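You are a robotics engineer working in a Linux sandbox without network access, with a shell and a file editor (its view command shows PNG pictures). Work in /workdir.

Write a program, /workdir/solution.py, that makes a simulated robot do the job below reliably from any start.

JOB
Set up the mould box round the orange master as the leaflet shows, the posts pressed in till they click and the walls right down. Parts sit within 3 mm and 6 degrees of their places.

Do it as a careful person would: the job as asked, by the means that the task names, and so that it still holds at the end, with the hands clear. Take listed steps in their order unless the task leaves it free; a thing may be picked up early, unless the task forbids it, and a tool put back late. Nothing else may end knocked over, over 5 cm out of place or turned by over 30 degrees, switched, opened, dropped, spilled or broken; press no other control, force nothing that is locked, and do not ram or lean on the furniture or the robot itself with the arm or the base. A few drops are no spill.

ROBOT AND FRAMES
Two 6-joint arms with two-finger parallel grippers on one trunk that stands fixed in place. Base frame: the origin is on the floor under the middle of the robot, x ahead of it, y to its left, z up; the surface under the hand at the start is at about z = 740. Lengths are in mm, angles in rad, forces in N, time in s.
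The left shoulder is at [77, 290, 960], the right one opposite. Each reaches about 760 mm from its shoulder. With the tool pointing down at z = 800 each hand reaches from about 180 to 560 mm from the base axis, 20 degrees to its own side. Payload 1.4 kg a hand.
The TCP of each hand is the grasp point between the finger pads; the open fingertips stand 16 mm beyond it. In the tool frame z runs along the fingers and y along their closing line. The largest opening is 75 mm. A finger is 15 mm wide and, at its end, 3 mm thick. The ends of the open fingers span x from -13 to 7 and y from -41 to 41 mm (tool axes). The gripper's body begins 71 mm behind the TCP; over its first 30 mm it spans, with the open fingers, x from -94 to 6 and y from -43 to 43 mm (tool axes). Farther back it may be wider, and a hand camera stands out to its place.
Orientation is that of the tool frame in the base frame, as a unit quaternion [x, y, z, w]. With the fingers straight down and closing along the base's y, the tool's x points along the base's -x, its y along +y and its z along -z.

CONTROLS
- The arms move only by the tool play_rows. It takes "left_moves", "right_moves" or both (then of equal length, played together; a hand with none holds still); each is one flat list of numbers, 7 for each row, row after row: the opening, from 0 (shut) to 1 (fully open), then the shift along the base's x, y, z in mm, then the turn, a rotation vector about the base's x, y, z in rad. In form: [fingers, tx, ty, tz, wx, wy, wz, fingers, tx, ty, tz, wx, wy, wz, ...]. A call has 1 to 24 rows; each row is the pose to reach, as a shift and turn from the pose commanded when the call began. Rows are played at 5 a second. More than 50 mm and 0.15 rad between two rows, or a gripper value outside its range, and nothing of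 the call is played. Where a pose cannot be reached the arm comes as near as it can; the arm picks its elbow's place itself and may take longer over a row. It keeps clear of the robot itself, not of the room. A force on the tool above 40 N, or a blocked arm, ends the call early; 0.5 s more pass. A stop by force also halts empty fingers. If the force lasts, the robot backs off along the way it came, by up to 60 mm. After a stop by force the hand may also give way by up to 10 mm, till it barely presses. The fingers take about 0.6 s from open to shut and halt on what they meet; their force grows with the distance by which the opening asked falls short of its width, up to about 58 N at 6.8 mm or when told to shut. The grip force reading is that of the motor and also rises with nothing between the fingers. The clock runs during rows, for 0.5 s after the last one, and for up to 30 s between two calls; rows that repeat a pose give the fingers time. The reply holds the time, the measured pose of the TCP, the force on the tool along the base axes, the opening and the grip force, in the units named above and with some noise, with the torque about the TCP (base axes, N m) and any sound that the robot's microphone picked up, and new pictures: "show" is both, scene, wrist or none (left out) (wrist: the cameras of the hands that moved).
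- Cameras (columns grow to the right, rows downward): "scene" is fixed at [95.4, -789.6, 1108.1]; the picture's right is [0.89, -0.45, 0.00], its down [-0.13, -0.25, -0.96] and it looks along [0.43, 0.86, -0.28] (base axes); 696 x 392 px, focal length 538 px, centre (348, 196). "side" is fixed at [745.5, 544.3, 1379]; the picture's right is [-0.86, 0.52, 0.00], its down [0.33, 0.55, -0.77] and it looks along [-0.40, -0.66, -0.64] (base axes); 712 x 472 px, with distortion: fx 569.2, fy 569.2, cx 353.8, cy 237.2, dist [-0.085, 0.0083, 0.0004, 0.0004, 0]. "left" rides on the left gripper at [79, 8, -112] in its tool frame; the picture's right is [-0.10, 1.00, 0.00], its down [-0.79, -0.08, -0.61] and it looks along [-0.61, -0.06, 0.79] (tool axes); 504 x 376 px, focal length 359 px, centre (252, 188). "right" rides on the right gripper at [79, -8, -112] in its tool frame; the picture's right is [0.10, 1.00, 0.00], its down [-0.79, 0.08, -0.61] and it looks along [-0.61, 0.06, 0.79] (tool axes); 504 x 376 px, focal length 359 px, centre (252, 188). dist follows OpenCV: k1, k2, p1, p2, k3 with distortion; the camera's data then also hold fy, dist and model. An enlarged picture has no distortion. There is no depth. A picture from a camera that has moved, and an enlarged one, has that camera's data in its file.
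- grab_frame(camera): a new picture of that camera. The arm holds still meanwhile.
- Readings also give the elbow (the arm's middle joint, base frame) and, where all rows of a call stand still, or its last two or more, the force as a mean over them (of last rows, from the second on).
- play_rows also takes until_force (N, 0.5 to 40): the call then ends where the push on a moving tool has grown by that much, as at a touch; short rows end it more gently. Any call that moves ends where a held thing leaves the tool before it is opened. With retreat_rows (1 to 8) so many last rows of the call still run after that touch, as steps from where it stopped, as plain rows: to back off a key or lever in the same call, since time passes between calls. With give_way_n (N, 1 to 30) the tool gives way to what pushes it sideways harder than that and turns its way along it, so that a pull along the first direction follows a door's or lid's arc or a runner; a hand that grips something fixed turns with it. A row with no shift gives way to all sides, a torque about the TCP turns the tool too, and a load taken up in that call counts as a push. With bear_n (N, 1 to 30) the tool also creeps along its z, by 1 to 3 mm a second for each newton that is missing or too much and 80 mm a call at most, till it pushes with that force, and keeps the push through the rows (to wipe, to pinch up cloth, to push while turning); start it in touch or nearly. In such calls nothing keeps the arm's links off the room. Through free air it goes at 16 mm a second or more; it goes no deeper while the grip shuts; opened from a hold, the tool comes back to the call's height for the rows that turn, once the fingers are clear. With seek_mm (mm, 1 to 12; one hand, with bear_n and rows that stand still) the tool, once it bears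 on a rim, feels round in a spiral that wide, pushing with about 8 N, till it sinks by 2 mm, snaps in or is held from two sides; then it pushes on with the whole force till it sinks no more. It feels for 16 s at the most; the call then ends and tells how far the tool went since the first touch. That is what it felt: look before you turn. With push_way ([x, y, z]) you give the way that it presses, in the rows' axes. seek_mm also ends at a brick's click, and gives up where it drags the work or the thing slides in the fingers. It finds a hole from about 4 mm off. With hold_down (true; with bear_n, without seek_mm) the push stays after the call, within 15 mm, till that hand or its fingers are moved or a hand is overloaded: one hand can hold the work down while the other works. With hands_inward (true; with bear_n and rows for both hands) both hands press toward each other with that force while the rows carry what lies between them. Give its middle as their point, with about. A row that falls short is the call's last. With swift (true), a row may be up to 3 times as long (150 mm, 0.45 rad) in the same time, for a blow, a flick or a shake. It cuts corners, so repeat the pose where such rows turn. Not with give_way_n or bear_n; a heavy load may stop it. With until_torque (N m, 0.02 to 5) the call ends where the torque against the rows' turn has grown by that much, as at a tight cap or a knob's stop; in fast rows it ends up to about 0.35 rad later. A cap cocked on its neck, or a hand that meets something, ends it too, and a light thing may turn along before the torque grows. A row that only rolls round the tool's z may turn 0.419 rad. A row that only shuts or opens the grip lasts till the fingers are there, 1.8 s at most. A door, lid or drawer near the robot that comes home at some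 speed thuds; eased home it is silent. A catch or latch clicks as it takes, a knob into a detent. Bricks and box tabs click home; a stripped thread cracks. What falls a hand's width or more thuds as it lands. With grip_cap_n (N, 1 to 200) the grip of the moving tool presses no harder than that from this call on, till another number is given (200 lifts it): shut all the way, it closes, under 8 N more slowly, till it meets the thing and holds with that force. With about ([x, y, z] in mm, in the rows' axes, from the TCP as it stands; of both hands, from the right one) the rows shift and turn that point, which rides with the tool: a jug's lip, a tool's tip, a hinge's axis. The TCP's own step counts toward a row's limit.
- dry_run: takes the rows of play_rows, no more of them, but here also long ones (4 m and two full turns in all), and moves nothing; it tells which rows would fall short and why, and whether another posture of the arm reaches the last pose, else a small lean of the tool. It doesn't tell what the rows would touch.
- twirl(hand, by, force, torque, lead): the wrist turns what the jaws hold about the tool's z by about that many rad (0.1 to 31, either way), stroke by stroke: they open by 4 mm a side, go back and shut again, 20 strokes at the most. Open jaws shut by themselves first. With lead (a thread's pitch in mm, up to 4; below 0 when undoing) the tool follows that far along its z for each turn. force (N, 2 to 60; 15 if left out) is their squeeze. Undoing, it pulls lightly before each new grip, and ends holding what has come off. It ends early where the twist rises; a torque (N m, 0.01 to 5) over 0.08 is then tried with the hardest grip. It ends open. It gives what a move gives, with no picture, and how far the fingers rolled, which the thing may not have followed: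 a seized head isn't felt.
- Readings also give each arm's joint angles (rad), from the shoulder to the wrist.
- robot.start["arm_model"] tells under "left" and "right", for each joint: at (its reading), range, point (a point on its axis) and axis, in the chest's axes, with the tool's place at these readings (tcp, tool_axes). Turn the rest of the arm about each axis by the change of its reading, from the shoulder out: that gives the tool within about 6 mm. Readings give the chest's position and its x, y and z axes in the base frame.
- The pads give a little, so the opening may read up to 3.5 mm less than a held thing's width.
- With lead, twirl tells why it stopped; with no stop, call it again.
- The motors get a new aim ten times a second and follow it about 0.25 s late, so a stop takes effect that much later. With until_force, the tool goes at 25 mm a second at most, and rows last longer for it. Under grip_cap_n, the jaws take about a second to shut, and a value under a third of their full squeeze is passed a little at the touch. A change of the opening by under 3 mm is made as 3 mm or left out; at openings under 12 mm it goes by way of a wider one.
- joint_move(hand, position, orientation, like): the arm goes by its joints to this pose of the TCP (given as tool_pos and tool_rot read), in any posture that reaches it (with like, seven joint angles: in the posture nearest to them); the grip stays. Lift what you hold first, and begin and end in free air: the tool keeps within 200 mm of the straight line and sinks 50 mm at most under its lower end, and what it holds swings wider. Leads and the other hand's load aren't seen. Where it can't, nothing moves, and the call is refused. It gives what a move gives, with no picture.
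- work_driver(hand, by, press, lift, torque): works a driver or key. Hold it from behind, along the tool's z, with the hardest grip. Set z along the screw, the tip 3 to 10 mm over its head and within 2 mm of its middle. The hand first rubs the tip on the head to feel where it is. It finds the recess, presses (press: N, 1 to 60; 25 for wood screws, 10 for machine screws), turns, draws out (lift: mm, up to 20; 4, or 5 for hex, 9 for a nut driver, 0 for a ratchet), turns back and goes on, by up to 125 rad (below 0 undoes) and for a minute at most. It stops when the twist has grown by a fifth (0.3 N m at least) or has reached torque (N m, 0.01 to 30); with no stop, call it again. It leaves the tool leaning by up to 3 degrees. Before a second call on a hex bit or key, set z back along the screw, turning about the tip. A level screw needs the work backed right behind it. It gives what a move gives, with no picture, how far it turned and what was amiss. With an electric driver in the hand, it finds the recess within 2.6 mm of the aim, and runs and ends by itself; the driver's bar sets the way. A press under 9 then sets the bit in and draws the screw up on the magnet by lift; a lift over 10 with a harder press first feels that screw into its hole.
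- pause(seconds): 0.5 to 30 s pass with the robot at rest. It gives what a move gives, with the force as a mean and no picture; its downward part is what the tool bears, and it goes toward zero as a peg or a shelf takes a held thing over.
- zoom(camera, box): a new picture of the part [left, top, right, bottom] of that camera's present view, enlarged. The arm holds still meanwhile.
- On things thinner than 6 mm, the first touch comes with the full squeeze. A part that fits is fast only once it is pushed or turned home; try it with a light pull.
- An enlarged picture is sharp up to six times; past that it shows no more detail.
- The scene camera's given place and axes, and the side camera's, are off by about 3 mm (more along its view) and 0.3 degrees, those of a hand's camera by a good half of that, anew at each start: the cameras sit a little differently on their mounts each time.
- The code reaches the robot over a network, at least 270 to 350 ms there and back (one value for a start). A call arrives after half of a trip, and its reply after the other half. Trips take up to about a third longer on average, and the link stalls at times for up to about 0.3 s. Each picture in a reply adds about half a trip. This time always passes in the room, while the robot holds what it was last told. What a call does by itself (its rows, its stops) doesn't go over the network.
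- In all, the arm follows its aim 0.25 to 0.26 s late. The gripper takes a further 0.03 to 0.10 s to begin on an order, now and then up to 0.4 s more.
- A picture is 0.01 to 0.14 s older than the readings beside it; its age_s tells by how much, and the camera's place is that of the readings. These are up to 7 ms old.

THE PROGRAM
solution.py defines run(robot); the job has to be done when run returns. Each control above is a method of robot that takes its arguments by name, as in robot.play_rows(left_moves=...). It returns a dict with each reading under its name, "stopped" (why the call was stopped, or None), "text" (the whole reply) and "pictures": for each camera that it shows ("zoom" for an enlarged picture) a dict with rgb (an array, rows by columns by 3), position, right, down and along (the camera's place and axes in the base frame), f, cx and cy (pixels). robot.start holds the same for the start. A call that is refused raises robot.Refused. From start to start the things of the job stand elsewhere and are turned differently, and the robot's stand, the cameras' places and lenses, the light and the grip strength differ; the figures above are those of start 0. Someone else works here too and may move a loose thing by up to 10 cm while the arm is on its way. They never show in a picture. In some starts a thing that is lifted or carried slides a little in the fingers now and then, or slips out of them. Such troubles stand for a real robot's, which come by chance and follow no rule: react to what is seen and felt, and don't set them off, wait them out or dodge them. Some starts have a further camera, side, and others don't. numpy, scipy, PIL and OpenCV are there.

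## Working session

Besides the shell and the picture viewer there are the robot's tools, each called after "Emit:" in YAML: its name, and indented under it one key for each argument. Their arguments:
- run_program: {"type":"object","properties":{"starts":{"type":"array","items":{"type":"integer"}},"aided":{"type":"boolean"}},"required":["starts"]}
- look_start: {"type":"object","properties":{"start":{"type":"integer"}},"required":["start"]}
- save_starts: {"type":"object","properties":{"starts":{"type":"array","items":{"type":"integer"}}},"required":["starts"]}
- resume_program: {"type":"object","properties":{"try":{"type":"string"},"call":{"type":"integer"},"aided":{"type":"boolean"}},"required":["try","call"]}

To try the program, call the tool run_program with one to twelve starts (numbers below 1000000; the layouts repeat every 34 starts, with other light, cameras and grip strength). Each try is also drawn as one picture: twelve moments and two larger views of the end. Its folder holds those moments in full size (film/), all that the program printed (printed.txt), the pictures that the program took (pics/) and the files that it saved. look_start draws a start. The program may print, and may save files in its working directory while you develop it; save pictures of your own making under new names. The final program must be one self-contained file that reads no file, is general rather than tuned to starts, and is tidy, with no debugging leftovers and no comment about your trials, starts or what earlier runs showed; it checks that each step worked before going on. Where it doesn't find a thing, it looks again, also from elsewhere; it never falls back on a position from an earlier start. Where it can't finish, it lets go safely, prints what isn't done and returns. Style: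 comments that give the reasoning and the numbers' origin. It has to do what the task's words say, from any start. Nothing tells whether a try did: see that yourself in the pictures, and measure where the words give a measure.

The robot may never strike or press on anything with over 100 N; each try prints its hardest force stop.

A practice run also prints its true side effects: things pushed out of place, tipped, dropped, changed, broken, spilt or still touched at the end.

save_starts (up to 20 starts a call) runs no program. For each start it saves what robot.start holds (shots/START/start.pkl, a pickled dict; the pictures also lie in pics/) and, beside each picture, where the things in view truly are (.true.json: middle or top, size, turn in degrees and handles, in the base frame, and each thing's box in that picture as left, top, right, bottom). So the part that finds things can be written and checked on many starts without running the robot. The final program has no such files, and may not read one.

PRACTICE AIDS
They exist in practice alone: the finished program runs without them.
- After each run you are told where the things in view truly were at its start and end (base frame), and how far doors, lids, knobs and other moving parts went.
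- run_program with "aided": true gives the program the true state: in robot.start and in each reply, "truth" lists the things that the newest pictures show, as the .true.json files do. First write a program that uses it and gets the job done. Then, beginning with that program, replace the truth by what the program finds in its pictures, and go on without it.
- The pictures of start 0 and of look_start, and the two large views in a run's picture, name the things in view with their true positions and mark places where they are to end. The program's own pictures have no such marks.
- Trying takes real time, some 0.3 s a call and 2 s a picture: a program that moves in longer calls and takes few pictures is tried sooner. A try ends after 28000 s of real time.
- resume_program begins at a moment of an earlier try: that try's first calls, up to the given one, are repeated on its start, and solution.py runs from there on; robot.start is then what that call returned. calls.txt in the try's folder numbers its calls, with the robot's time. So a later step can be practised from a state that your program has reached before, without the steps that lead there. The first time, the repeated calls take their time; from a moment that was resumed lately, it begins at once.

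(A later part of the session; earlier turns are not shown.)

```bash
cd /workdir && cat src/c_parts.py src/d_find.py
```

```text
# ---------------------------------------------------------------- the things of the job (sizes in mm)

TABLE = 740.0
PLATE_TOP, HOLDER_TOP = 16.0, 20.0
SOCKETS = [(x, y) for x in (-55, 55) for y in (-42, 42)]
HOLDER_SOCKETS = [(x, y) for x in (-26, 26) for y in (-26, 26)]


def add_sockets(shape, places, z):
    for at in places:
        shape.loop(rectangle(7.4, 7.4, z, at), 4, 1.5, 0.5)
        shape.loop(rectangle(6.2, 6.2, z - 1.25, at), 3, 1.5)


def slab(hx, hy, top):
    """A block with rounded corners and a 1 mm chamfer round its top."""
    shape = Shape().solid(np.vstack([rectangle(hx, hy, 0), rectangle(hx, hy, top - 1.5)]))
    shape.loop(rectangle(hx, hy, top - 1), 7, 7, 0.5)
    shape.loop(rectangle(hx - 1, hy - 1, top), 7, 7, 0.5)
    shape.loop(rectangle(hx, hy, 0.3), 7, 7)
    return shape


def plate_shape():
    shape = slab(85, 70, PLATE_TOP)
    add_sockets(shape, SOCKETS, PLATE_TOP)
    shape.circle(2.75, 24, 6)
    shape.flank(4, 17, 4, 21.5, 2)
    return shape


def post_holder_shape():
    shape = slab(52, 52, HOLDER_TOP)
    add_sockets(shape, HOLDER_SOCKETS, HOLDER_TOP)
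    return shape


def funnel_holder_shape():
    shape = slab(28, 28, 24)
    shape.circle(6.2, 22.7, 12)
    return shape


def post_shape():
    """Origin at the shoulder: a core with four corner bars, tapered on top, and the tenon below."""
    shape = Shape().solid(box_corners((-5, 5), (-5, 5), (0, 54)))
    shape.solid(np.vstack([rectangle(6, 6, 0), rectangle(6, 6, -8), rectangle(5, 5, -9)]))
    for k in range(4):
        R = rot_z(k * np.pi / 2)
        low, mid, top = (np.array([[s, s, z], [10, s, z], [10, 10, z], [s, 10, z]]) @ R.T
                         for s, z in ((2.85, 0), (2.85, 53), (4.45, 56)))
        shape.solid(np.vstack([low, mid, top]))
        shape.loop(top, 2, 0.7)
        shape.line(low[2], top[2], 4, 1)
        for i in (1, 3):
            shape.line(low[i], mid[i], 4, 1, 0.7)
            shape.line(low[i], low[2], 2, 0.7)
        shape.line(R @ [6, 6, 0], R @ [6, 6, -8], 2.3, 0.7)
        shape.line(R @ [5, -2.85, 54], R @ [5, 2.85, 54], 2.2, 0.7, 0.7)
    shape.loop(rectangle(5, 5, -9), 2, 0.7, 0.7)
    shape.loop(rectangle(6, 6, -8), 2.2, 0.7, 0.7)
    return shape


def wall_shape(half, notch):
    """Origin in the middle of the lower edge; x runs along the wall."""
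    rim = [(half, 0), (half, 52), *notch, *[(-x, z) for x, z in notch[::-1]], (-half, 52), (-half, 0)]
    shape = Shape().solid(box_corners((-half, half), (-2.5, 2.5), (0, min(z for _, z in rim[1:-1]))))
    for sign in (-1, 1):
        if notch:
            shape.solid([[sign * x, y, z] for x, z in rim[:4] for y in (-2.5, 2.5)])
        shape.loop(np.array([[x, sign * 2.5, z] for x, z in rim]), 3.5, 0.7)
    for x, z in rim:
        shape.line([x, -2.5, z], [x, 2.5, z], 1.2, 0.7)
    return shape


def bridge_shape():
    """Origin on the ground between the feet; the bar spans z 9 to 18."""
    shape = Shape().solid(box_corners((-69, 69), (-13, 13), (9, 17.5)))
    shape.loop(rectangle(68.8, 12.8, 17.7), 3.5, 1)
    for sign in (-1, 1):
        foot = [(58.1, 9), (61.1, 0), (69, 0), (69, 17.5)]
        shape.solid([[sign * x, y, z] for x, z in foot for y in (-13, 13)])
        shape.line([-58, sign * 13, 9], [58, sign * 13, 9], 4, 1)
        shape.line([sign * 69, -13, 0], [sign * 69, 13, 0], 3, 1)
        for (x0, z0), (x1, z1) in zip(foot, foot[1:]):
            for y in (-13, 13):
                shape.line([sign * x0, y, z0], [sign * x1, y, z1], 2.5, 0.7)
    shape.circle(7.5, 18, 12, 0.5)
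    shape.circle(6.2, 16.7, 16)
    return shape


def funnel_shape():
    """Origin at the tip of the spout."""
    shape = Shape().solid(np.vstack([ring(24, 46, 32), ring(24, 35, 32), ring(10.4, 16.7, 32), ring(10.4, 15, 32)]))
    shape.solid(np.vstack([ring(5.75, 15), ring(5.75, 0)]))
    shape.circle(24, 46, 36)
    shape.circle(22.1, 46, 36, 0.7)
    shape.circle(24, 35, 30, 0.5)
    shape.circle(10.4, 15, 18, 0.7)
    shape.circle(5.6, 0.3, 14)
    shape.flank(24, 35, 24, 46, 3)
    shape.flank(10.4, 16.7, 24, 35, 6)
    shape.flank(5.75, 1, 5.75, 15, 4)
    return shape


def master_shape():
    shape = Shape().solid(np.vstack([ring(23.3, 1, 32), ring(23.3, 30, 32), ring(21.8, 32, 32)]))
    shape.circle(21.8, 32, 36)
    shape.circle(19.2, 32, 36)
    shape.circle(23.3, 1, 36, 0.5)
    shape.flank(23.3, 2, 23.3, 29, 7)
    return shape


def hold(tip, tilt, lean=0.0, skew=0.0):
    """Tool pose in a part's axes: the fingers close along y and end at `tip`.

    A tilt (degrees) above 0 lowers the hand's camera; lean and skew set the pads askew on the part.
    """
    R = rot_z(skew * DEG) @ rot([lean * DEG, 0, 0]) @ rot([0, -tilt * DEG, 0]) @ np.diag([-1.0, 1, -1])
    return pose(R, tip - R @ [1, 0, 16])


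class Kind:
    """A kind of thing: its looks, its like turns about z, the ways it rests and the ways to hold it.

    `entries` are the heights above its place at which it meets a lead-in on its way down.
    """

    def __init__(self, name, shape, colour, turns, rests, grips=(), entries=()):
        self.name, self.shape, self.colour = name, shape, colour
        self.turns = np.array([pose(rot_z(2 * np.pi * k / turns)) for k in range(turns)])
        self.round = turns > 4
        self.corners = np.vstack(shape.corners)
        self.middle = (self.corners.min(0) + self.corners.max(0)) / 2
        self.bulk = Shape().solid(self.corners)
        self.rests = [pose(R, [*-(R @ self.middle)[:2], TABLE + (-(self.corners @ R[2]).min() if z is None else z)])
                      for R, z in rests]
        self.holds = np.array([T for T, _, _ in grips])
        self.widths = np.array([width for _, width, _ in grips])
        self.costs = np.array([cost for _, _, cost in grips])
        # A part that is gripped askew turns till it lies flat on the pads: that hold is listed before its askew ones.
        square = [np.abs(T[:3, 1]).max() > 0.9999 for T in self.holds]
        self.settled = np.maximum.accumulate(np.arange(len(grips)) * square).astype(int)
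        self.entries = entries

    def skin(self, rest):
        """Points of a resting thing that show its colour from wherever above it is seen."""
        corners = apply(rest, self.corners)
        low, high = corners.min(0), corners.max(0)
        points = np.random.default_rng(0).uniform(low + [1, 1, 0.45 * (high - low)[2]], high - 1, (400, 3))
        points = points[self.shape.distance(apply(inv(rest), points)) < -0.8][:24]
        if self.colour == "metal":          # its sides mirror the table
            points[:, 2] = high[2]
        return points


def post_grips():
    grips = [(hold([0, 0, 32], tilt), 20, abs(tilt) / 40) for tilt in (0, 12, 24, 36, 48, -12, -24)]
    # Held at about 50 degrees, a post can be both taken off the table and stood up.
    grips += [(hold([2.5, 0, z], -tilt), 20, 1.5) for tilt in (42, 48, 54) for z in (36, 42)]
    # From straight above, a lying post can only be laid elsewhere: by its sides or by its ends.
    grips += [(hold([-2.5 * np.sign(tilt), 0, z], tilt), 20, abs(z - 28) / 20 + abs(abs(tilt) - 90) / 40)
              for tilt in (-70, -90, -110, 70, 90, 110) for z in (8, 18, 28, 38, 48)]
    return grips + [(pose(rot([a, 0, 0]), [0, 0, 23.5]) @ hold([0, 0, -3], 0), 65, 2.5) for a in (-np.pi / 2, np.pi / 2)]


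def wall_grips():
    return [(hold([x, 0, 33], tilt, lean), round(5 + 38 * np.sin(abs(lean) * DEG)), abs(tilt) / 40 + abs(x) / 30 + abs(lean))
            for tilt in (0, 12, 24, 36, 48, 58, -12, -24) for x in (-20, -10, 0, 10, 20)
            for lean in (0, -3, 3, -6, 6, -9, 9, -12, 12, -16, 16)]


def bridge_grips():
    return [(hold([x, 0, 7], tilt, 0, skew), round(26 / np.cos(skew * DEG) + 24 * abs(np.tan(skew * DEG))),
             abs(tilt) / 40 + abs(x) / 30 + abs(skew) / 5)
            for tilt in (0, 15, 30, 42, 50, 57, -15) for x in (0, -22, 22, -50, 50) for skew in (0, -15, 15, -30, 30, -42, 42)]


def cup_grips(width, heights):
    """The fingertips pass the axis by 6 mm, so that the pads' faces hold the widest part."""
    return [(hold([1 + 6 * np.sin(tilt * DEG), 0, z], tilt), width, abs(tilt - 10) / 40 + (z - heights[0]) / 8)
            for tilt in (0, 10, 20, 28, 36, 43, 50, 57, -12) for z in heights]


LEVEL, ON_SIDE = np.eye(3), rot([0, np.pi / 2, 0])
PLATE = Kind("base plate", plate_shape(), "dark", 2, [(LEVEL, 0)])
POST = Kind("post", post_shape(), "metal", 4, [(LEVEL, HOLDER_TOP), (ON_SIDE, None)], post_grips(), [9])
MASTER = Kind("master", master_shape(), "orange", 24, [(LEVEL, 0)], cup_grips(46.6, (14, 21)), [8])
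WHITE = Kind("white wall", wall_shape(49.5, []), "white", 2, [(LEVEL, 8)], wall_grips(), [56])
BLUE = Kind("blue wall", wall_shape(36.5, [(15.1, 52), (13.7, 48)]), "blue", 2, [(LEVEL, 8)], wall_grips(), [56])
BRIDGE = Kind("bridge", bridge_shape(), "yellow", 2, [(LEVEL, 0)], bridge_grips(), [13, 4])
FUNNEL = Kind("funnel", funnel_shape(), "red", 24, [(LEVEL, 0), (LEVEL, 9)], cup_grips(48, (29, 34)), [15])
POST_HOLDER = Kind("post holder", post_holder_shape(), "brown", 4, [(LEVEL, 0)])
WALL_HOLDER = Kind("wall holder", slab(58, 96, HOLDER_TOP), "brown", 2, [(LEVEL, 0)])
FUNNEL_HOLDER = Kind("funnel holder", funnel_holder_shape(), "brown", 4, [(LEVEL, 0)])

# The leaflet's steps in their order, with the parts' places in the plate's axes.
STEPS = [(POST, [pose(None, [x, y, PLATE_TOP]) for x, y in SOCKETS]),
         (MASTER, [pose(None, [0, 0, PLATE_TOP])]),
         (WHITE, [pose(None, [0, y, PLATE_TOP]) for y in (-42, 42)]),
         (BLUE, [pose(rot_z(np.pi / 2), [x, 0, PLATE_TOP]) for x in (-55, 55)]),
         (BRIDGE, [pose(None, [0, 0, PLATE_TOP + 39])]),
         (FUNNEL, [pose(None, [0, 0, PLATE_TOP + 42])])]


class Thing:
    def __init__(self, kind, T):
        self.kind, self.T = kind, T
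        self.place = None               # its place in the plate's axes, once it is built in

    @property
    def middle(self):
        return apply(self.T, self.kind.middle)


# ---------------------------------------------------------------- the hand (tool axes)

def hand_solids(width):
    """Corners of the convex pieces of the hand at this opening."""
    sections = [[(6.5, 2.5, 16), (-4.5, 2.5, 16)], [(6.5, 6, 0), (-20, 4, 0)], [(6.5, 13, -22), (-42, 7, -22)],
                [(6.5, 18, -35), (-60, 10, -35)], [(6.5, 22, -48), (-93, 12, -48)], [(6.5, 23, -72), (-93, 23, -72)]]
    solids = [np.array([[x, sign * (width / 2 + y * outer), z] for x, y, z in a + b for outer in (0, 1)])
              for a, b in zip(sections, sections[1:]) for sign in (-1, 1)]
    solids.append(box_corners((-94, 7), (-43, 43), (-100, -62)))
    solids.append(np.vstack([ring(31, z, 8) for z in (-100, -200)]) + [-44, 0, 0])
    solids.append(box_corners((72, 102), (-22, 22), (-137, -107)))      # the camera, on either hand
    solids.append(box_corners((-15, 72), (-13, 13), (-132, -120)))      # its stalk
    return solids


@lru_cache(None)
def hand_shape(width):
    shape = Shape()
    for corners in hand_solids(width)[:11]:
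        shape.solid(corners)
    return shape


@lru_cache(None)
def hand_points(width):
    """Points on the hand's edges and across its faces, and the room that each should keep."""
    points = []
    for corners in hand_solids(width):
        step = 4 if corners[:, 2].max() > -30 else 9
        for face in ConvexHull(corners).simplices:
            for a, b in zip(corners[face], corners[np.roll(face, 1)]):
                points.append(np.linspace(a, b, 2 + int(np.linalg.norm(b - a) / step)))
    points = np.unique(np.vstack(points).round(1), axis=0)
    # Errors of the tool's angle count the more the farther a point is from the fingertips.
    return points, np.minimum(np.linalg.norm(points - [0, 0, 16], axis=1) / 30, 4)


def finger_edges():
    """The edges that a hand's camera sees of its fully open fingers."""
    shape = Shape()
    for sign in (-1, 1):
        side = np.array([1, sign, 1])
        shape.line(side * [5.3, 41.7, 8.4], side * [5.3, 45.0, -10.6], 1.5, 1)
        shape.line(side * [5.3, 45.0, -10.6], side * [5.3, 63.8, -55.6], 2.3, 2)
        shape.line(side * [-12.6, 37.5, 8.4], side * [-41.8, 38.8, -27.6], 2.4, 2)
        shape.line(side * [3.8, 37.5, 15], side * [-4.2, 37.5, 15], 1.1, 0.5)
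    return shape


# ---------------------------------------------------------------- finding things

# Least and greatest tints (see View.tints) of each colour, as measured under varied light.
COLOURS = {"metal": ((-0.25, 0.07, -0.35), (0.02, 0.40, 0.7)),
           "white": ((-0.20, 0.09, -0.45), (-0.02, 0.35, 0.6)),
           "dark": ((-0.25, 0.15, -1.1), (-0.05, 0.42, -0.25)),
           "blue": ((-1.0, 0.42, -1.5), (-0.24, 1.2, 0.2)),
           "yellow": ((-0.1, -2.0, -1.0), (0.2, -0.42, 0.3)),
           "orange": ((0.33, -0.8, -1.4), (0.85, -0.06, -0.15)),
           "red": ((0.50, 0.0, -2.0), (2.0, 0.5, -0.4)),
           "brown": ((0.03, -0.25, -0.8), (0.2, -0.02, -0.08))}


def colour_map(view, colour):
    """How well (0 to 1) each pixel has the colour."""
    if colour not in view.maps:
        low, high = np.array(COLOURS[colour], np.float32)
        off = np.maximum(np.maximum(low - view.tints(), view.tints() - high), 0) / np.float32([0.05, 0.05, 0.15])
        view.maps[colour] = np.exp(-0.5 * (off ** 2).sum(2)) * view.clear()
    return view.maps[colour]


def pixels_at(view, points, spots):
    """Columns and rows of points (n, 3) or (m, n, 3), turned about z and shifted by each of the spots (m, 3: x, y, yaw)."""
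    c, s = np.cos(spots[:, 2:]), np.sin(spots[:, 2:])
    x, y, z = np.moveaxis(points, -1, 0)
    x, y = c * x - s * y + spots[:, :1], s * x + c * y + spots[:, 1:2]
    u, v, w = (a * x + b * y + (c * z + d) for a, b, c, d in inv(view.pose)[:3].tolist())
    w = float(view.f) / np.maximum(w, 1)
    return u * w + float(view.centre[0]), v * w + float(view.centre[1])


def lookup(image, u, v):
    return cv2.remap(image, u.astype(np.float32), v.astype(np.float32), cv2.INTER_NEAREST)


def coloured(view, kind, points, spots):
    """At each spot the share of the points in sight that have the kind's colour; less if many are out of sight."""
    u, v = pixels_at(view, points.astype(np.float32), spots)
    return lookup(colour_map(view, kind.colour), u, v).sum(1) / np.maximum(lookup(view.clear(), u, v).sum(1), 0.6 * len(points))


@lru_cache(None)
def templates(kind, rest):
    """Edge points and directions of a resting thing, seen from every 15 degrees round and 12 degrees off the vertical."""
    T, found = kind.rests[rest], np.zeros((24, 7, 2, 72, 3), np.float32)
    for i, j in np.ndindex(*found.shape[:2]):
        eye = apply(inv(T), rot_z(i * 15 * DEG) @ rot([0, (j + 0.3) * 12 * DEG, 0]) @ (300 * UP) + TABLE * UP)
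        points, tangents, weights = kind.shape.edges(eye)
        keep = ~kind.shape.hides(eye, points, -0.12) & (np.abs((unit(points - eye) * tangents).sum(1)) < 0.95)
        if T[2, 3] > TABLE + 1 and T[2, 2] > 0.9:           # what stands in a holder shows only above it
            keep &= apply(T, points)[:, 2] > TABLE + HOLDER_TOP
        share = np.cumsum(weights * keep)
        some = np.searchsorted(share, (np.arange(72) + 0.5) / 72 * share[-1])
        found[i, j] = apply(T, points[some]), tangents[some] @ T[:3, :3].T
    return found


def edge_scores(view, kind, rest, spots, blur):
    """For each spot how well the picture has edges where, and as, the thing would show them."""
    to_eye = view.pose[:2, 3] - spots[:, :2]
    round_about = np.round((np.arctan2(to_eye[:, 1], to_eye[:, 0]) - spots[:, 2]) / (15 * DEG)).astype(int) % 24
    slant = np.minimum(np.arctan2(np.hypot(*to_eye.T), view.pose[2, 3] - TABLE) // (12 * DEG), 6).astype(int)
    points, tangents = np.moveaxis(templates(kind, rest)[round_about, slant], 1, 0)
    (u, v), (u1, v1) = pixels_at(view, points, spots), pixels_at(view, points + tangents, spots)
    layer = np.round(np.arctan2(u - u1, v1 - v) / (np.pi / 8)) % 8
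    seen = lookup(view.clear(), u, v)
    found = lookup(view.edge_map(blur).reshape(-1, view.size[0]), u, v + layer * int(view.size[1]))
    return (found * seen).sum(1) / np.maximum(seen.sum(1), 0.8 * seen.shape[1])


def search(view, kind, centre, radius, slack=2.0, most=6):
    """The likeliest poses of things of a kind that rest within `radius` of `centre`, as (score, pose), best first.

    Spots are tried every `slack` mm, which is also how far an edge may lie from where it is expected.
    """
    steps = np.arange(-radius, radius + 1, slack)
    grid = np.stack(np.meshgrid(steps, steps), -1).reshape(-1, 2)
    grid = grid[np.hypot(*grid.T) <= radius] + centre[:2]
    found = []
    for rest, T in enumerate(kind.rests):
        skin, upright = kind.skin(T), abs(T[2, 2]) > 0.9
        size = np.hypot(*apply(T, kind.corners)[:, :2].T).max()
        period = 2 * np.pi / (len(kind.turns) if upright else 1)
        yaws = [0.0] if kind.round and upright else np.linspace(0, period, int(period * size / (1.3 * slack)) + 1, endpoint=False)
        # Colour sifts the spots cheaply: first at the thing's middle, then all over it.
        # A patch of the colour that is far larger than the thing, such as a leaflet, is left out.
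        pixels, scale = view.project(np.c_[grid, np.full(len(grid), skin[:, 2].mean())]), view.f / (view.pose[2, 3] - TABLE)
        near, far = (sample(cv2.blur(colour_map(view, kind.colour), (1 + int(mm * scale),) * 2)
                            / (cv2.blur(view.clear(), (1 + int(mm * scale),) * 2) + 0.01), pixels) for mm in (14, 3.5 * size))
        spots = grid[view.inside(pixels) & (near > 0.25) & (far < 0.7)]
        spots = np.c_[np.repeat(spots, len(yaws), 0), np.tile(yaws, len(spots))].astype(np.float32)
        for first in range(0, len(spots), 10000):
            some = spots[first:first + 10000]
            colour = coloured(view, kind, skin, some)
            some, colour = some[colour > 0.5], colour[colour > 0.5]
            if len(some):
                scores = edge_scores(view, kind, rest, some, int(np.clip(round(0.7 * slack * scale), 1, 8))) * np.sqrt(colour)
                found += [(scores[i], pose(rot_z(some[i, 2]), [*some[i, :2], 0]) @ T) for i in apart(some[:, :2], scores, most)]
    middles = np.array([apply(T, kind.middle)[:2] for _, T in found]).reshape(-1, 2)
    return [found[i] for i in apart(middles, np.array([score for score, _ in found]), most)]


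def apart(places, scores, most):
    """Indices of the best scores, each at least 16 mm from a better one; no two parts' middles can be nearer."""
    chosen, scores = [], scores.copy()
    while len(chosen) < most and len(scores) and scores.max() > 0:
        chosen.append(scores.argmax())
        scores[np.hypot(*(places - places[chosen[-1]]).T) < 16] = 0
    return chosen
```

```bash
cd /workdir && cat src/e_plan.py src/f_arm.py
```

```text
# ---------------------------------------------------------------- where the hand fits

ROOM = 10.0         # more room than this makes no difference
PLAYS = (9, 4)      # gap between each open finger and the part: as wanted, and in a tight spot


def clearance(tools, width, things, extra=None):
    """For each tool pose the least room (mm) between the hand, with `extra` points, and things or furniture."""
    points, keep_off = hand_points(int(width))
    if extra is not None:
        points, keep_off = np.vstack([points, extra]), np.r_[keep_off, np.full(len(extra), 4.0)]
    top = max([TABLE] + [apply(thing.T, thing.kind.corners)[:, 2].max() for thing in things]) + ROOM
    room = np.full(len(tools), ROOM)
    for first in range(0, len(tools), 200):
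        some = tools[first:first + 200]
        world = (points @ some[:, :3, :3].transpose(0, 2, 1) + some[:, None, :3, 3]).astype(np.float32)
        x, z = world[:, :, 0], world[:, :, 2]
        platform = np.maximum(x - 175, z - 905)       # the robot's own, which ends at x 160, z 890
        least = (np.minimum(z - TABLE, platform) - keep_off).min(1)
        which, point = np.nonzero((z < top) & (least > -ROOM)[:, None])
        low = world[which, point]
        for thing in things:
            reach = np.linalg.norm(thing.kind.corners - thing.kind.middle, axis=1).max() + ROOM
            near = ((low - thing.middle.astype(np.float32)) ** 2).sum(1) < reach ** 2
            if near.any():
                distance = thing.kind.bulk.distance(apply(inv(thing.T), low[near]))
                np.minimum.at(least, which[near], distance - keep_off[point[near]])
        room[first:first + 200] = np.minimum(least, ROOM)
    return room


def tool_costs(arm, tools, width, things, rise):
    """How awkward each tool pose is (inf: impossible), and the opening to use; it must rise straight by `rise`."""
    raised = tools.copy()
    raised[:, 2, 3] += rise
    q, margin = arm.solve(tools)
    margin = np.minimum(margin, arm.solve(raised)[1])
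    # Past 60 degrees the wrist's yaw nears the posture where pitch and roll are one axis.
    able = np.flatnonzero((margin > 0.03) & (tools[:, 2, 2] < -0.4) & (np.abs(q[:, 4] - np.pi / 2) < 1.1))
    costs, openings = np.full(len(tools), np.inf), np.zeros(len(tools))
    for play, extra in zip(PLAYS, (0, 1)):
        opening = min(width + 2 * play, 75)
        room = clearance(tools[able], opening, things)
        cost = np.where(room > 1, extra + 4 / np.maximum(room, 1) + 0.12 / np.minimum(margin[able], 0.5), np.inf)
        better = cost < costs[able]
        costs[able[better]], openings[able[better]] = cost[better], opening
        able = able[room < ROOM / 2]
    return costs, openings


def grip_costs(arm, kind, poses, things, rise, wanted=None):
    """For each of the part's poses and each way to hold it: the cost, tool pose and opening of its best like turn."""
    tools = np.asarray(poses)[:, None, None] @ kind.turns[None, None] @ kind.holds[None, :, None]
    costs, openings = np.full(tools.shape[:3], np.inf), np.zeros(tools.shape[:3])
    for width in np.unique(kind.widths):
        some = (kind.widths == width) & (True if wanted is None else wanted)
        if some.any():
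            found = tool_costs(arm, tools[:, some].reshape(-1, 4, 4), width, things, rise)
            costs[:, some], openings[:, some] = (a.reshape(len(tools), -1, len(kind.turns)) for a in found)
    i, j = np.indices(costs.shape[:2])
    best = costs.argmin(2)
    return costs[i, j, best], tools[i, j, best], openings[i, j, best]


# ---------------------------------------------------------------- what to move next

LIFT = 16.0         # straight up by this much, a part is free of its holder


class Move:
    """One arm takes a thing by one of its holds and sets it down at a pose: a place on the plate, or on the table."""

    def __init__(self, cost, arm, thing, hold_index, pick, goal, place=None):
        self.cost, self.arm, self.thing, self.goal, self.place = cost, arm, thing, goal, place
        self.hold, self.settled = thing.kind.holds[[hold_index, thing.kind.settled[hold_index]]]
        _, self.tool, self.opening = (a[0, hold_index] for a in pick)


def pick_costs(arm, kind, poses, things, wanted=None):
    costs, tools, openings = grip_costs(arm, kind, poses, things, LIFT, wanted)
    return costs + kind.costs, tools, openings


def put_costs(arm, kind, poses, things, rise, wanted):
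    """For each pose and each hold by which the thing was taken, the cost of setting it there."""
    return grip_costs(arm, kind, poses, things, rise, np.isin(np.arange(len(wanted)), kind.settled[wanted]))[0][:, kind.settled]


def free_spots(things, size):
    """Points of the table that both arms' cameras have covered and where a thing of this radius has room, roomiest first."""
    spots = np.array([(x, y, TABLE + 8) for x in range(250, 600, 35) for y in range(-260, 430, 35)])
    room = np.min([thing.kind.bulk.distance(apply(inv(thing.T), spots)) for thing in things], 0) - size
    order = np.argsort(-np.minimum(room, 45) + 0.02 * np.hypot(spots[:, 0] - 420, spots[:, 1]))
    return spots[order[room[order] > 14]] * [1, 1, 0]


def direct_moves(arms, things, part, plate, places):
    """The cheapest move of a part to each of the places that it can be brought to."""
    kind, others, moves = part.kind, [thing for thing in things if thing is not part], []
    for arm in arms:
        pick = pick_costs(arm, kind, [part.T], others)
        costs = pick[0] + put_costs(arm, kind, plate.T @ places, others, kind.entries[0] + 8, np.isfinite(pick[0][0]))
        moves += [Move(row.min(), arm, part, row.argmin(), pick, plate.T @ place, place)
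                  for row, place in zip(costs, places) if np.isfinite(row.min())]
    return moves


def detour(arms, things, part, goals):
    """The cheapest move that lays a part down where it can be taken anew and brought to one of the goals, or None."""
    kind, others, best = part.kind, [thing for thing in things if thing is not part], None
    picks = [pick_costs(arm, kind, [part.T], others) for arm in arms]
    every = np.ones(len(kind.holds), bool)
    ends = [put_costs(arm, kind, goals, others, kind.entries[0] + 8, every).min(0) + np.where(kind.settled == np.arange(len(every)), 0, np.inf)
            for arm in arms]
    rest = next(T for T in kind.rests if apply(T, kind.corners)[:, 2].min() < TABLE + 1.5)
    yaws = [0] if kind.round else np.arange(0, 360 if rest[2, 2] < 0.5 else 180, 20)
    for tried, spot in enumerate(free_spots(others, np.hypot(*apply(rest, kind.corners)[:, :2].T).max())):
        if best is not None and tried > 30:
            break
        poses = np.array([pose(rot_z(yaw * DEG), spot) @ rest for yaw in yaws])
        onward = np.min([(pick_costs(arm, kind, poses, others, np.isfinite(end))[0] + end).min(1) for arm, end in zip(arms, ends)], 0)
        poses, onward = poses[np.isfinite(onward)], onward[np.isfinite(onward)]
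        for arm, pick in zip(arms, picks):
            if len(poses) and np.isfinite(pick[0]).any():
                costs = pick[0] + put_costs(arm, kind, poses, others, LIFT, np.isfinite(pick[0][0])) + onward[:, None]
                i, j = np.unravel_index(costs.argmin(), costs.shape)
                if costs[i, j] < (best.cost if best else np.inf):
                    best = Move(costs[i, j], arm, part, j, pick, poses[i])
    return best


def next_move(arms, things, parts, plate, places):
    """The move to make next for one of these like parts, or None."""
    kind, places = parts[0].kind, np.array(places)
    # The place that would be hardest to get at once the others are filled goes first.
    hardness = []
    for i, place in enumerate(places):
        filled = [thing for thing in things if thing not in parts] + [Thing(kind, plate.T @ T) for T in np.delete(places, i, 0)]
        square = kind.settled == np.arange(len(kind.holds))
        hardness.append(min((grip_costs(arm, kind, [plate.T @ place], filled, kind.entries[0] + 8, square)[0] + kind.costs).min() for arm in arms))
    for i in np.argsort(hardness)[::-1]:
        moves = [move for part in parts for move in direct_moves(arms, things, part, plate, places[i:i + 1])]
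        best = min(moves, key=lambda move: move.cost, default=None)
        if best is None or best.cost > AWKWARD:
            for part in parts:
                move = detour(arms, things, part, plate.T @ places[i:i + 1]) if kind not in (WHITE, BLUE) else None
                if move and move.cost + 2 < (best.cost if best else np.inf):
                    return move
        if best:
            return best
    return None


AWKWARD = 8.0


# ---------------------------------------------------------------- moving an arm

class Trouble(Exception):
    """A move didn't go as planned; the job looks again and makes a new plan."""


class Arm:
    """One arm. Its commands are kept as joint angles, since friction and give are the joints' own."""
    # Measured on the robot. A sliding joint stops LAG short of its aim, give or take SCATTER.
    LAG = np.array([0.26, 0.78, 0.45, 0.36, 0.36, 0.32]) * DEG
    SCATTER = np.array([0.12, 0.25, 0.3, 0.2, 0.15, 0.15]) * DEG
    STIFFNESS = np.array([75, 75, 75, 11, 11, 11]) * 1000.0        # N mm per rad that the aim lies off
    GAINS = np.array([-0.55, 0, -0.5, -0.9, -0.2, 0]) * DEG     # play and sag, see Kinematics.errors

    def __init__(self, robot, side):
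        self.robot, self.side = robot, side
        self.motors = Kinematics(robot.start, side)                 # as the robot reckons
        self.true = Kinematics(robot.start, side, self.GAINS)       # with the errors that the pictures show
        self.solve = self.true.inverse
        self.held = self.in_hand = None
        self.read(robot.start)
        self.aim, self.aim_known, self.opening, self.lean = self.q, False, 75.0, np.zeros(6)
        self.lens = View(robot.start["pictures"][side])
        read_tool = pose(Rotation.from_quat(robot.start[side + "_tool_rot"]).as_matrix(), robot.start[side + "_tool_pos"])
        self.given_mount = self.mount = inv(read_tool) @ self.lens.pose

    def read(self, reply):
        self.q = np.array(reply[self.side + "_joint angles"])[Kinematics.USED]
        self.width = reply[self.side + "_gripper_width"]
        self.reply = reply

    @property
    def tool(self):
        return self.true.forward(self.q)

    @property
    def part(self):
        return self.tool @ self.in_hand

    def play(self, aims, **options):
        """Plays joint aims, one a row; steps over the limit for a row are split."""
        rows = []
        low = self.motors.low.copy()
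        low[2] = Kinematics.LEAST_BEND - np.arctan2(*Kinematics.FORE) + np.pi / 2 - 0.03
        aims = np.clip(aims, low + 0.005, self.motors.high - 0.005)
        for a, b in zip([self.aim, *aims], aims):
            shift, turn = gap(self.motors.forward(a), self.motors.forward(b))
            n = 1 + int(max(np.linalg.norm(shift) / 46, np.linalg.norm(turn) / 0.14))
            rows += list(np.linspace(a, b, n + 1)[1:])
        for first in range(0, len(rows), 24):
            start, some = self.motors.forward(self.aim), rows[first:first + 24]
            moves = [float(v) for T in self.motors.chain(some)[0] for v in np.r_[self.opening / 75, np.r_[gap(start, T)]]]
            self.read(self.robot.play_rows(**{self.side + "_moves": moves}, **options))
            if self.reply["stopped"]:
                # The robot has set its own aim near where the arm stands.
                self.aim, self.aim_known, self.lean = self.q, False, np.zeros(6)
                raise Trouble("the %s arm stopped: %s" % (self.side, self.reply["stopped"]))
            self.aim = some[-1]

    def take_aim(self):
        """In free air: rows are relative to the robot's aim, which only joint_move sets outright."""
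        T = self.motors.forward(self.aim)
        try:
            self.read(self.robot.joint_move(hand=self.side, position=T[:3, 3].tolist(),
                                            orientation=Rotation.from_matrix(T[:3, :3]).as_quat().tolist(),
                                            like=np.insert(self.aim, 2, 0).tolist()))
            self.aim_known = True
        except self.robot.Refused:
            pass

    def leaning(self, point, force):
        """How far the aims must lie beyond the joints for a point of the hand to push with this force."""
        return self.true.jacobian(self.q, point)[:3].T @ force / self.STIFFNESS

    def follow(self, path, step=40.0, lean=np.zeros(6)):
        """Goes along joint angles (n, 6) at about `step` mm a row, each aim led by its joint's lag."""
        path = np.vstack([self.q, path])
        tools = self.true.chain(path)[0]
        turns = np.linalg.norm(np.diff(path, axis=0), axis=1)
        way = np.r_[0, np.cumsum(np.maximum(np.linalg.norm(np.diff(tools[:, :3, 3], axis=0), axis=1), 300 * turns) + 1e-6)]
        n = int(np.ceil(way[-1] / step)) + 2
        speed = np.minimum(np.minimum(np.arange(n) + 1, n - np.arange(n)), 3.0)
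        stops = np.r_[0, np.cumsum(speed)] * way[-1] / speed.sum()
        rows = np.stack([np.interp(stops, way, joint) for joint in path.T], 1)
        aims, lead, turned = [], np.zeros(6), rows[0]
        for row in rows[1:]:
            # A joint that has hardly anywhere to go is left sticking where it is.
            going = np.abs(row - turned) > 0.15 * DEG
            lead, turned = np.where(going, np.sign(row - turned) * self.LAG, lead), np.where(going, row, turned)
            aims.append(row + lead + lean)
        self.play(aims + aims[-1:] * 2)         # the arm needs 0.9 s to come to rest

    def line(self, start, end):
        """Joint angles along the straight way between two tool poses."""
        return self.solve([between(start, end, s) for s in np.linspace(0, 1, 9)[1:]])[0]

    def straight(self, goal, step=20.0, **options):
        self.follow(self.line(self.tool, goal), step, **options)

    def rise(self, height, step=20.0):
        self.straight(shifted(self.tool, height * UP), step)

    def lowest(self, tools):
        """How high the hand and what it holds are at their lowest, over the table or the robot's platform."""
        points = np.vstack(hand_solids(self.opening) + ([apply(self.in_hand, self.held.kind.corners)] if self.held else []))
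        world = points @ tools[:, :3, :3].transpose(0, 2, 1) + tools[:, None, :3, 3]
        return (world[:, :, 2] - 70 * np.clip((195 - world[:, :, 0]) / 20, 0, 1)).min(1)

    def lifted(self, q, height):
        """The same postures, raised as far as needed to clear a height; at full reach they come inward."""
        tools = self.true.chain(q)[0]
        for _ in range(3):
            tools[:, 2, 3] += np.maximum(height - self.lowest(self.true.chain(q)[0]), 0)
            q = self.solve(tools)[0]
        return q

    def travel(self, goal, height):
        """Up to a height that clears the things, across by the joints, and down to the goal."""
        if not self.aim_known:
            self.straight(self.true.forward(self.lifted(self.q, height)))
            self.take_aim()
        across = self.lifted(np.linspace(*self.lifted(np.vstack([self.q, self.solve(goal)[0]]), height), 25), height)
        first, last = self.true.chain(across[[0, -1]])[0]
        self.follow(np.vstack([self.line(self.tool, first), across, self.line(last, goal)]))
        self.aim_known &= np.abs(self.aim - self.q).max() < 2.5 * DEG

    def nudge(self, errors, held_still=()):
        """One small move that makes errors(q) least; a joint that moves lands a little off, so few are moved."""
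        now = errors(self.q)
        slopes = np.stack([(errors(self.q + 1e-3 * e) - now) / 1e-3 for e in np.eye(6)], 1)
        best, least = np.zeros(6), np.inf
        for moved in np.array(list(product((False, True), repeat=6))[1:]):
            if not moved[list(held_still)].any():
                A = slopes[:, moved]
                turn = np.linalg.solve(A.T @ A + np.eye(moved.sum()) / (6 * DEG) ** 2, -A.T @ now)
                cost = ((now + A @ turn) ** 2).sum() + ((A * self.SCATTER[moved]) ** 2).sum()
                if cost < least:
                    best, least = np.zeros(6), cost
                    best[moved] = turn
        aim = self.q + best + np.sign(best) * self.LAG
        # A joint that stuck though it was asked the same way before is asked a little harder.
        stuck = np.sign(best) * (self.aim - aim) > -0.1 * DEG
        self.play([np.where(stuck & (best != 0), self.aim + np.sign(best) * 0.15 * DEG, aim)] * 3)

    def relax(self):
        """Takes the aim back to where the arm stands, so that it won't jump when the fingers open."""
        self.play([*np.linspace(self.aim, self.q, 4)[1:], self.q])

    def grip(self, opening, **options):
        self.opening = opening
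        self.play([self.aim], **options)

    def facing(self, height, target, distance, turn=0.0, slant=0.0, roll=0.0):
        """Tool pose that shows the target clear of the fingers, with the hand above a height (None if there is none).

        It looks `turn` degrees aside from the shoulder's line, from at least that distance and `slant` off the vertical.
        """
        ray = unit(self.mount[:3, :3] @ [0, -0.24, 1])        # the middle of the picture's upper half
        azimuth = np.arctan2(*(target - self.true.origin)[1::-1]) + turn * DEG
        for steep, back in sorted(product(np.arange(slant, 70, 5), range(0, 200, 20)), key=lambda way: way[0] + way[1] / 5):
            R = rot_z(azimuth) @ rot([0, np.arcsin(-ray[0]) - steep * DEG, 0]) @ np.diag([-1.0, 1, -1]) @ rot(roll * DEG * ray)
            T = pose(R, target - R @ (self.mount[:3, 3] + (distance + back) * ray))
            if self.solve(T)[1][0] > 0.05 and self.lowest(T[None])[0] > height:
                return T
        return None

    def view(self, picture):
        """The picture, with the camera where it truly is."""
        view = View(picture)
        view.q = self.motors.inverse(view.pose @ inv(self.given_mount))[0][0]
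        view.tool = self.true.forward(view.q)
        view.pose = view.tool @ self.mount
        view.covers = [(hand_shape(round(self.width)), view.tool, 1.5)]
        return view

    def picture(self):
        return self.view(self.robot.grab_frame(camera=self.side)["pictures"][self.side])

    def zoom(self, points, most=4.0):
        """An enlarged picture that holds the points, as far as the camera sees them."""
        self.lens.pose, size = self.tool @ self.mount, self.lens.size
        pixels = np.clip(self.lens.project(points), 0, size)
        share = np.clip(((np.ptp(pixels, axis=0) + 24) / size).max(), 1 / most, 1)
        if share > 0.85:
            return self.picture()
        corner = np.clip((pixels.min(0) + pixels.max(0) - share * size) / 2, 0, (1 - share) * size)
        box = [int(v) for v in (*corner, *(corner + share * size))]
        return self.view(self.robot.zoom(camera=self.side, box=box)["pictures"]["zoom"])

    def find_mount(self, view):
        """The open fingers show how far the camera sits from its given place. Tells whether they did."""
        view.covers = []
        T, support = fit(view, finger_edges(), view.tool, (2, 2, 2, 0.15, 0.15, 0.15), 5, axes=view.tool[:3, :3])
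        if support > 0.6:
            self.mount = pose(None, -(inv(view.tool) @ T)[:3, 3]) @ self.mount
        return support > 0.6
```

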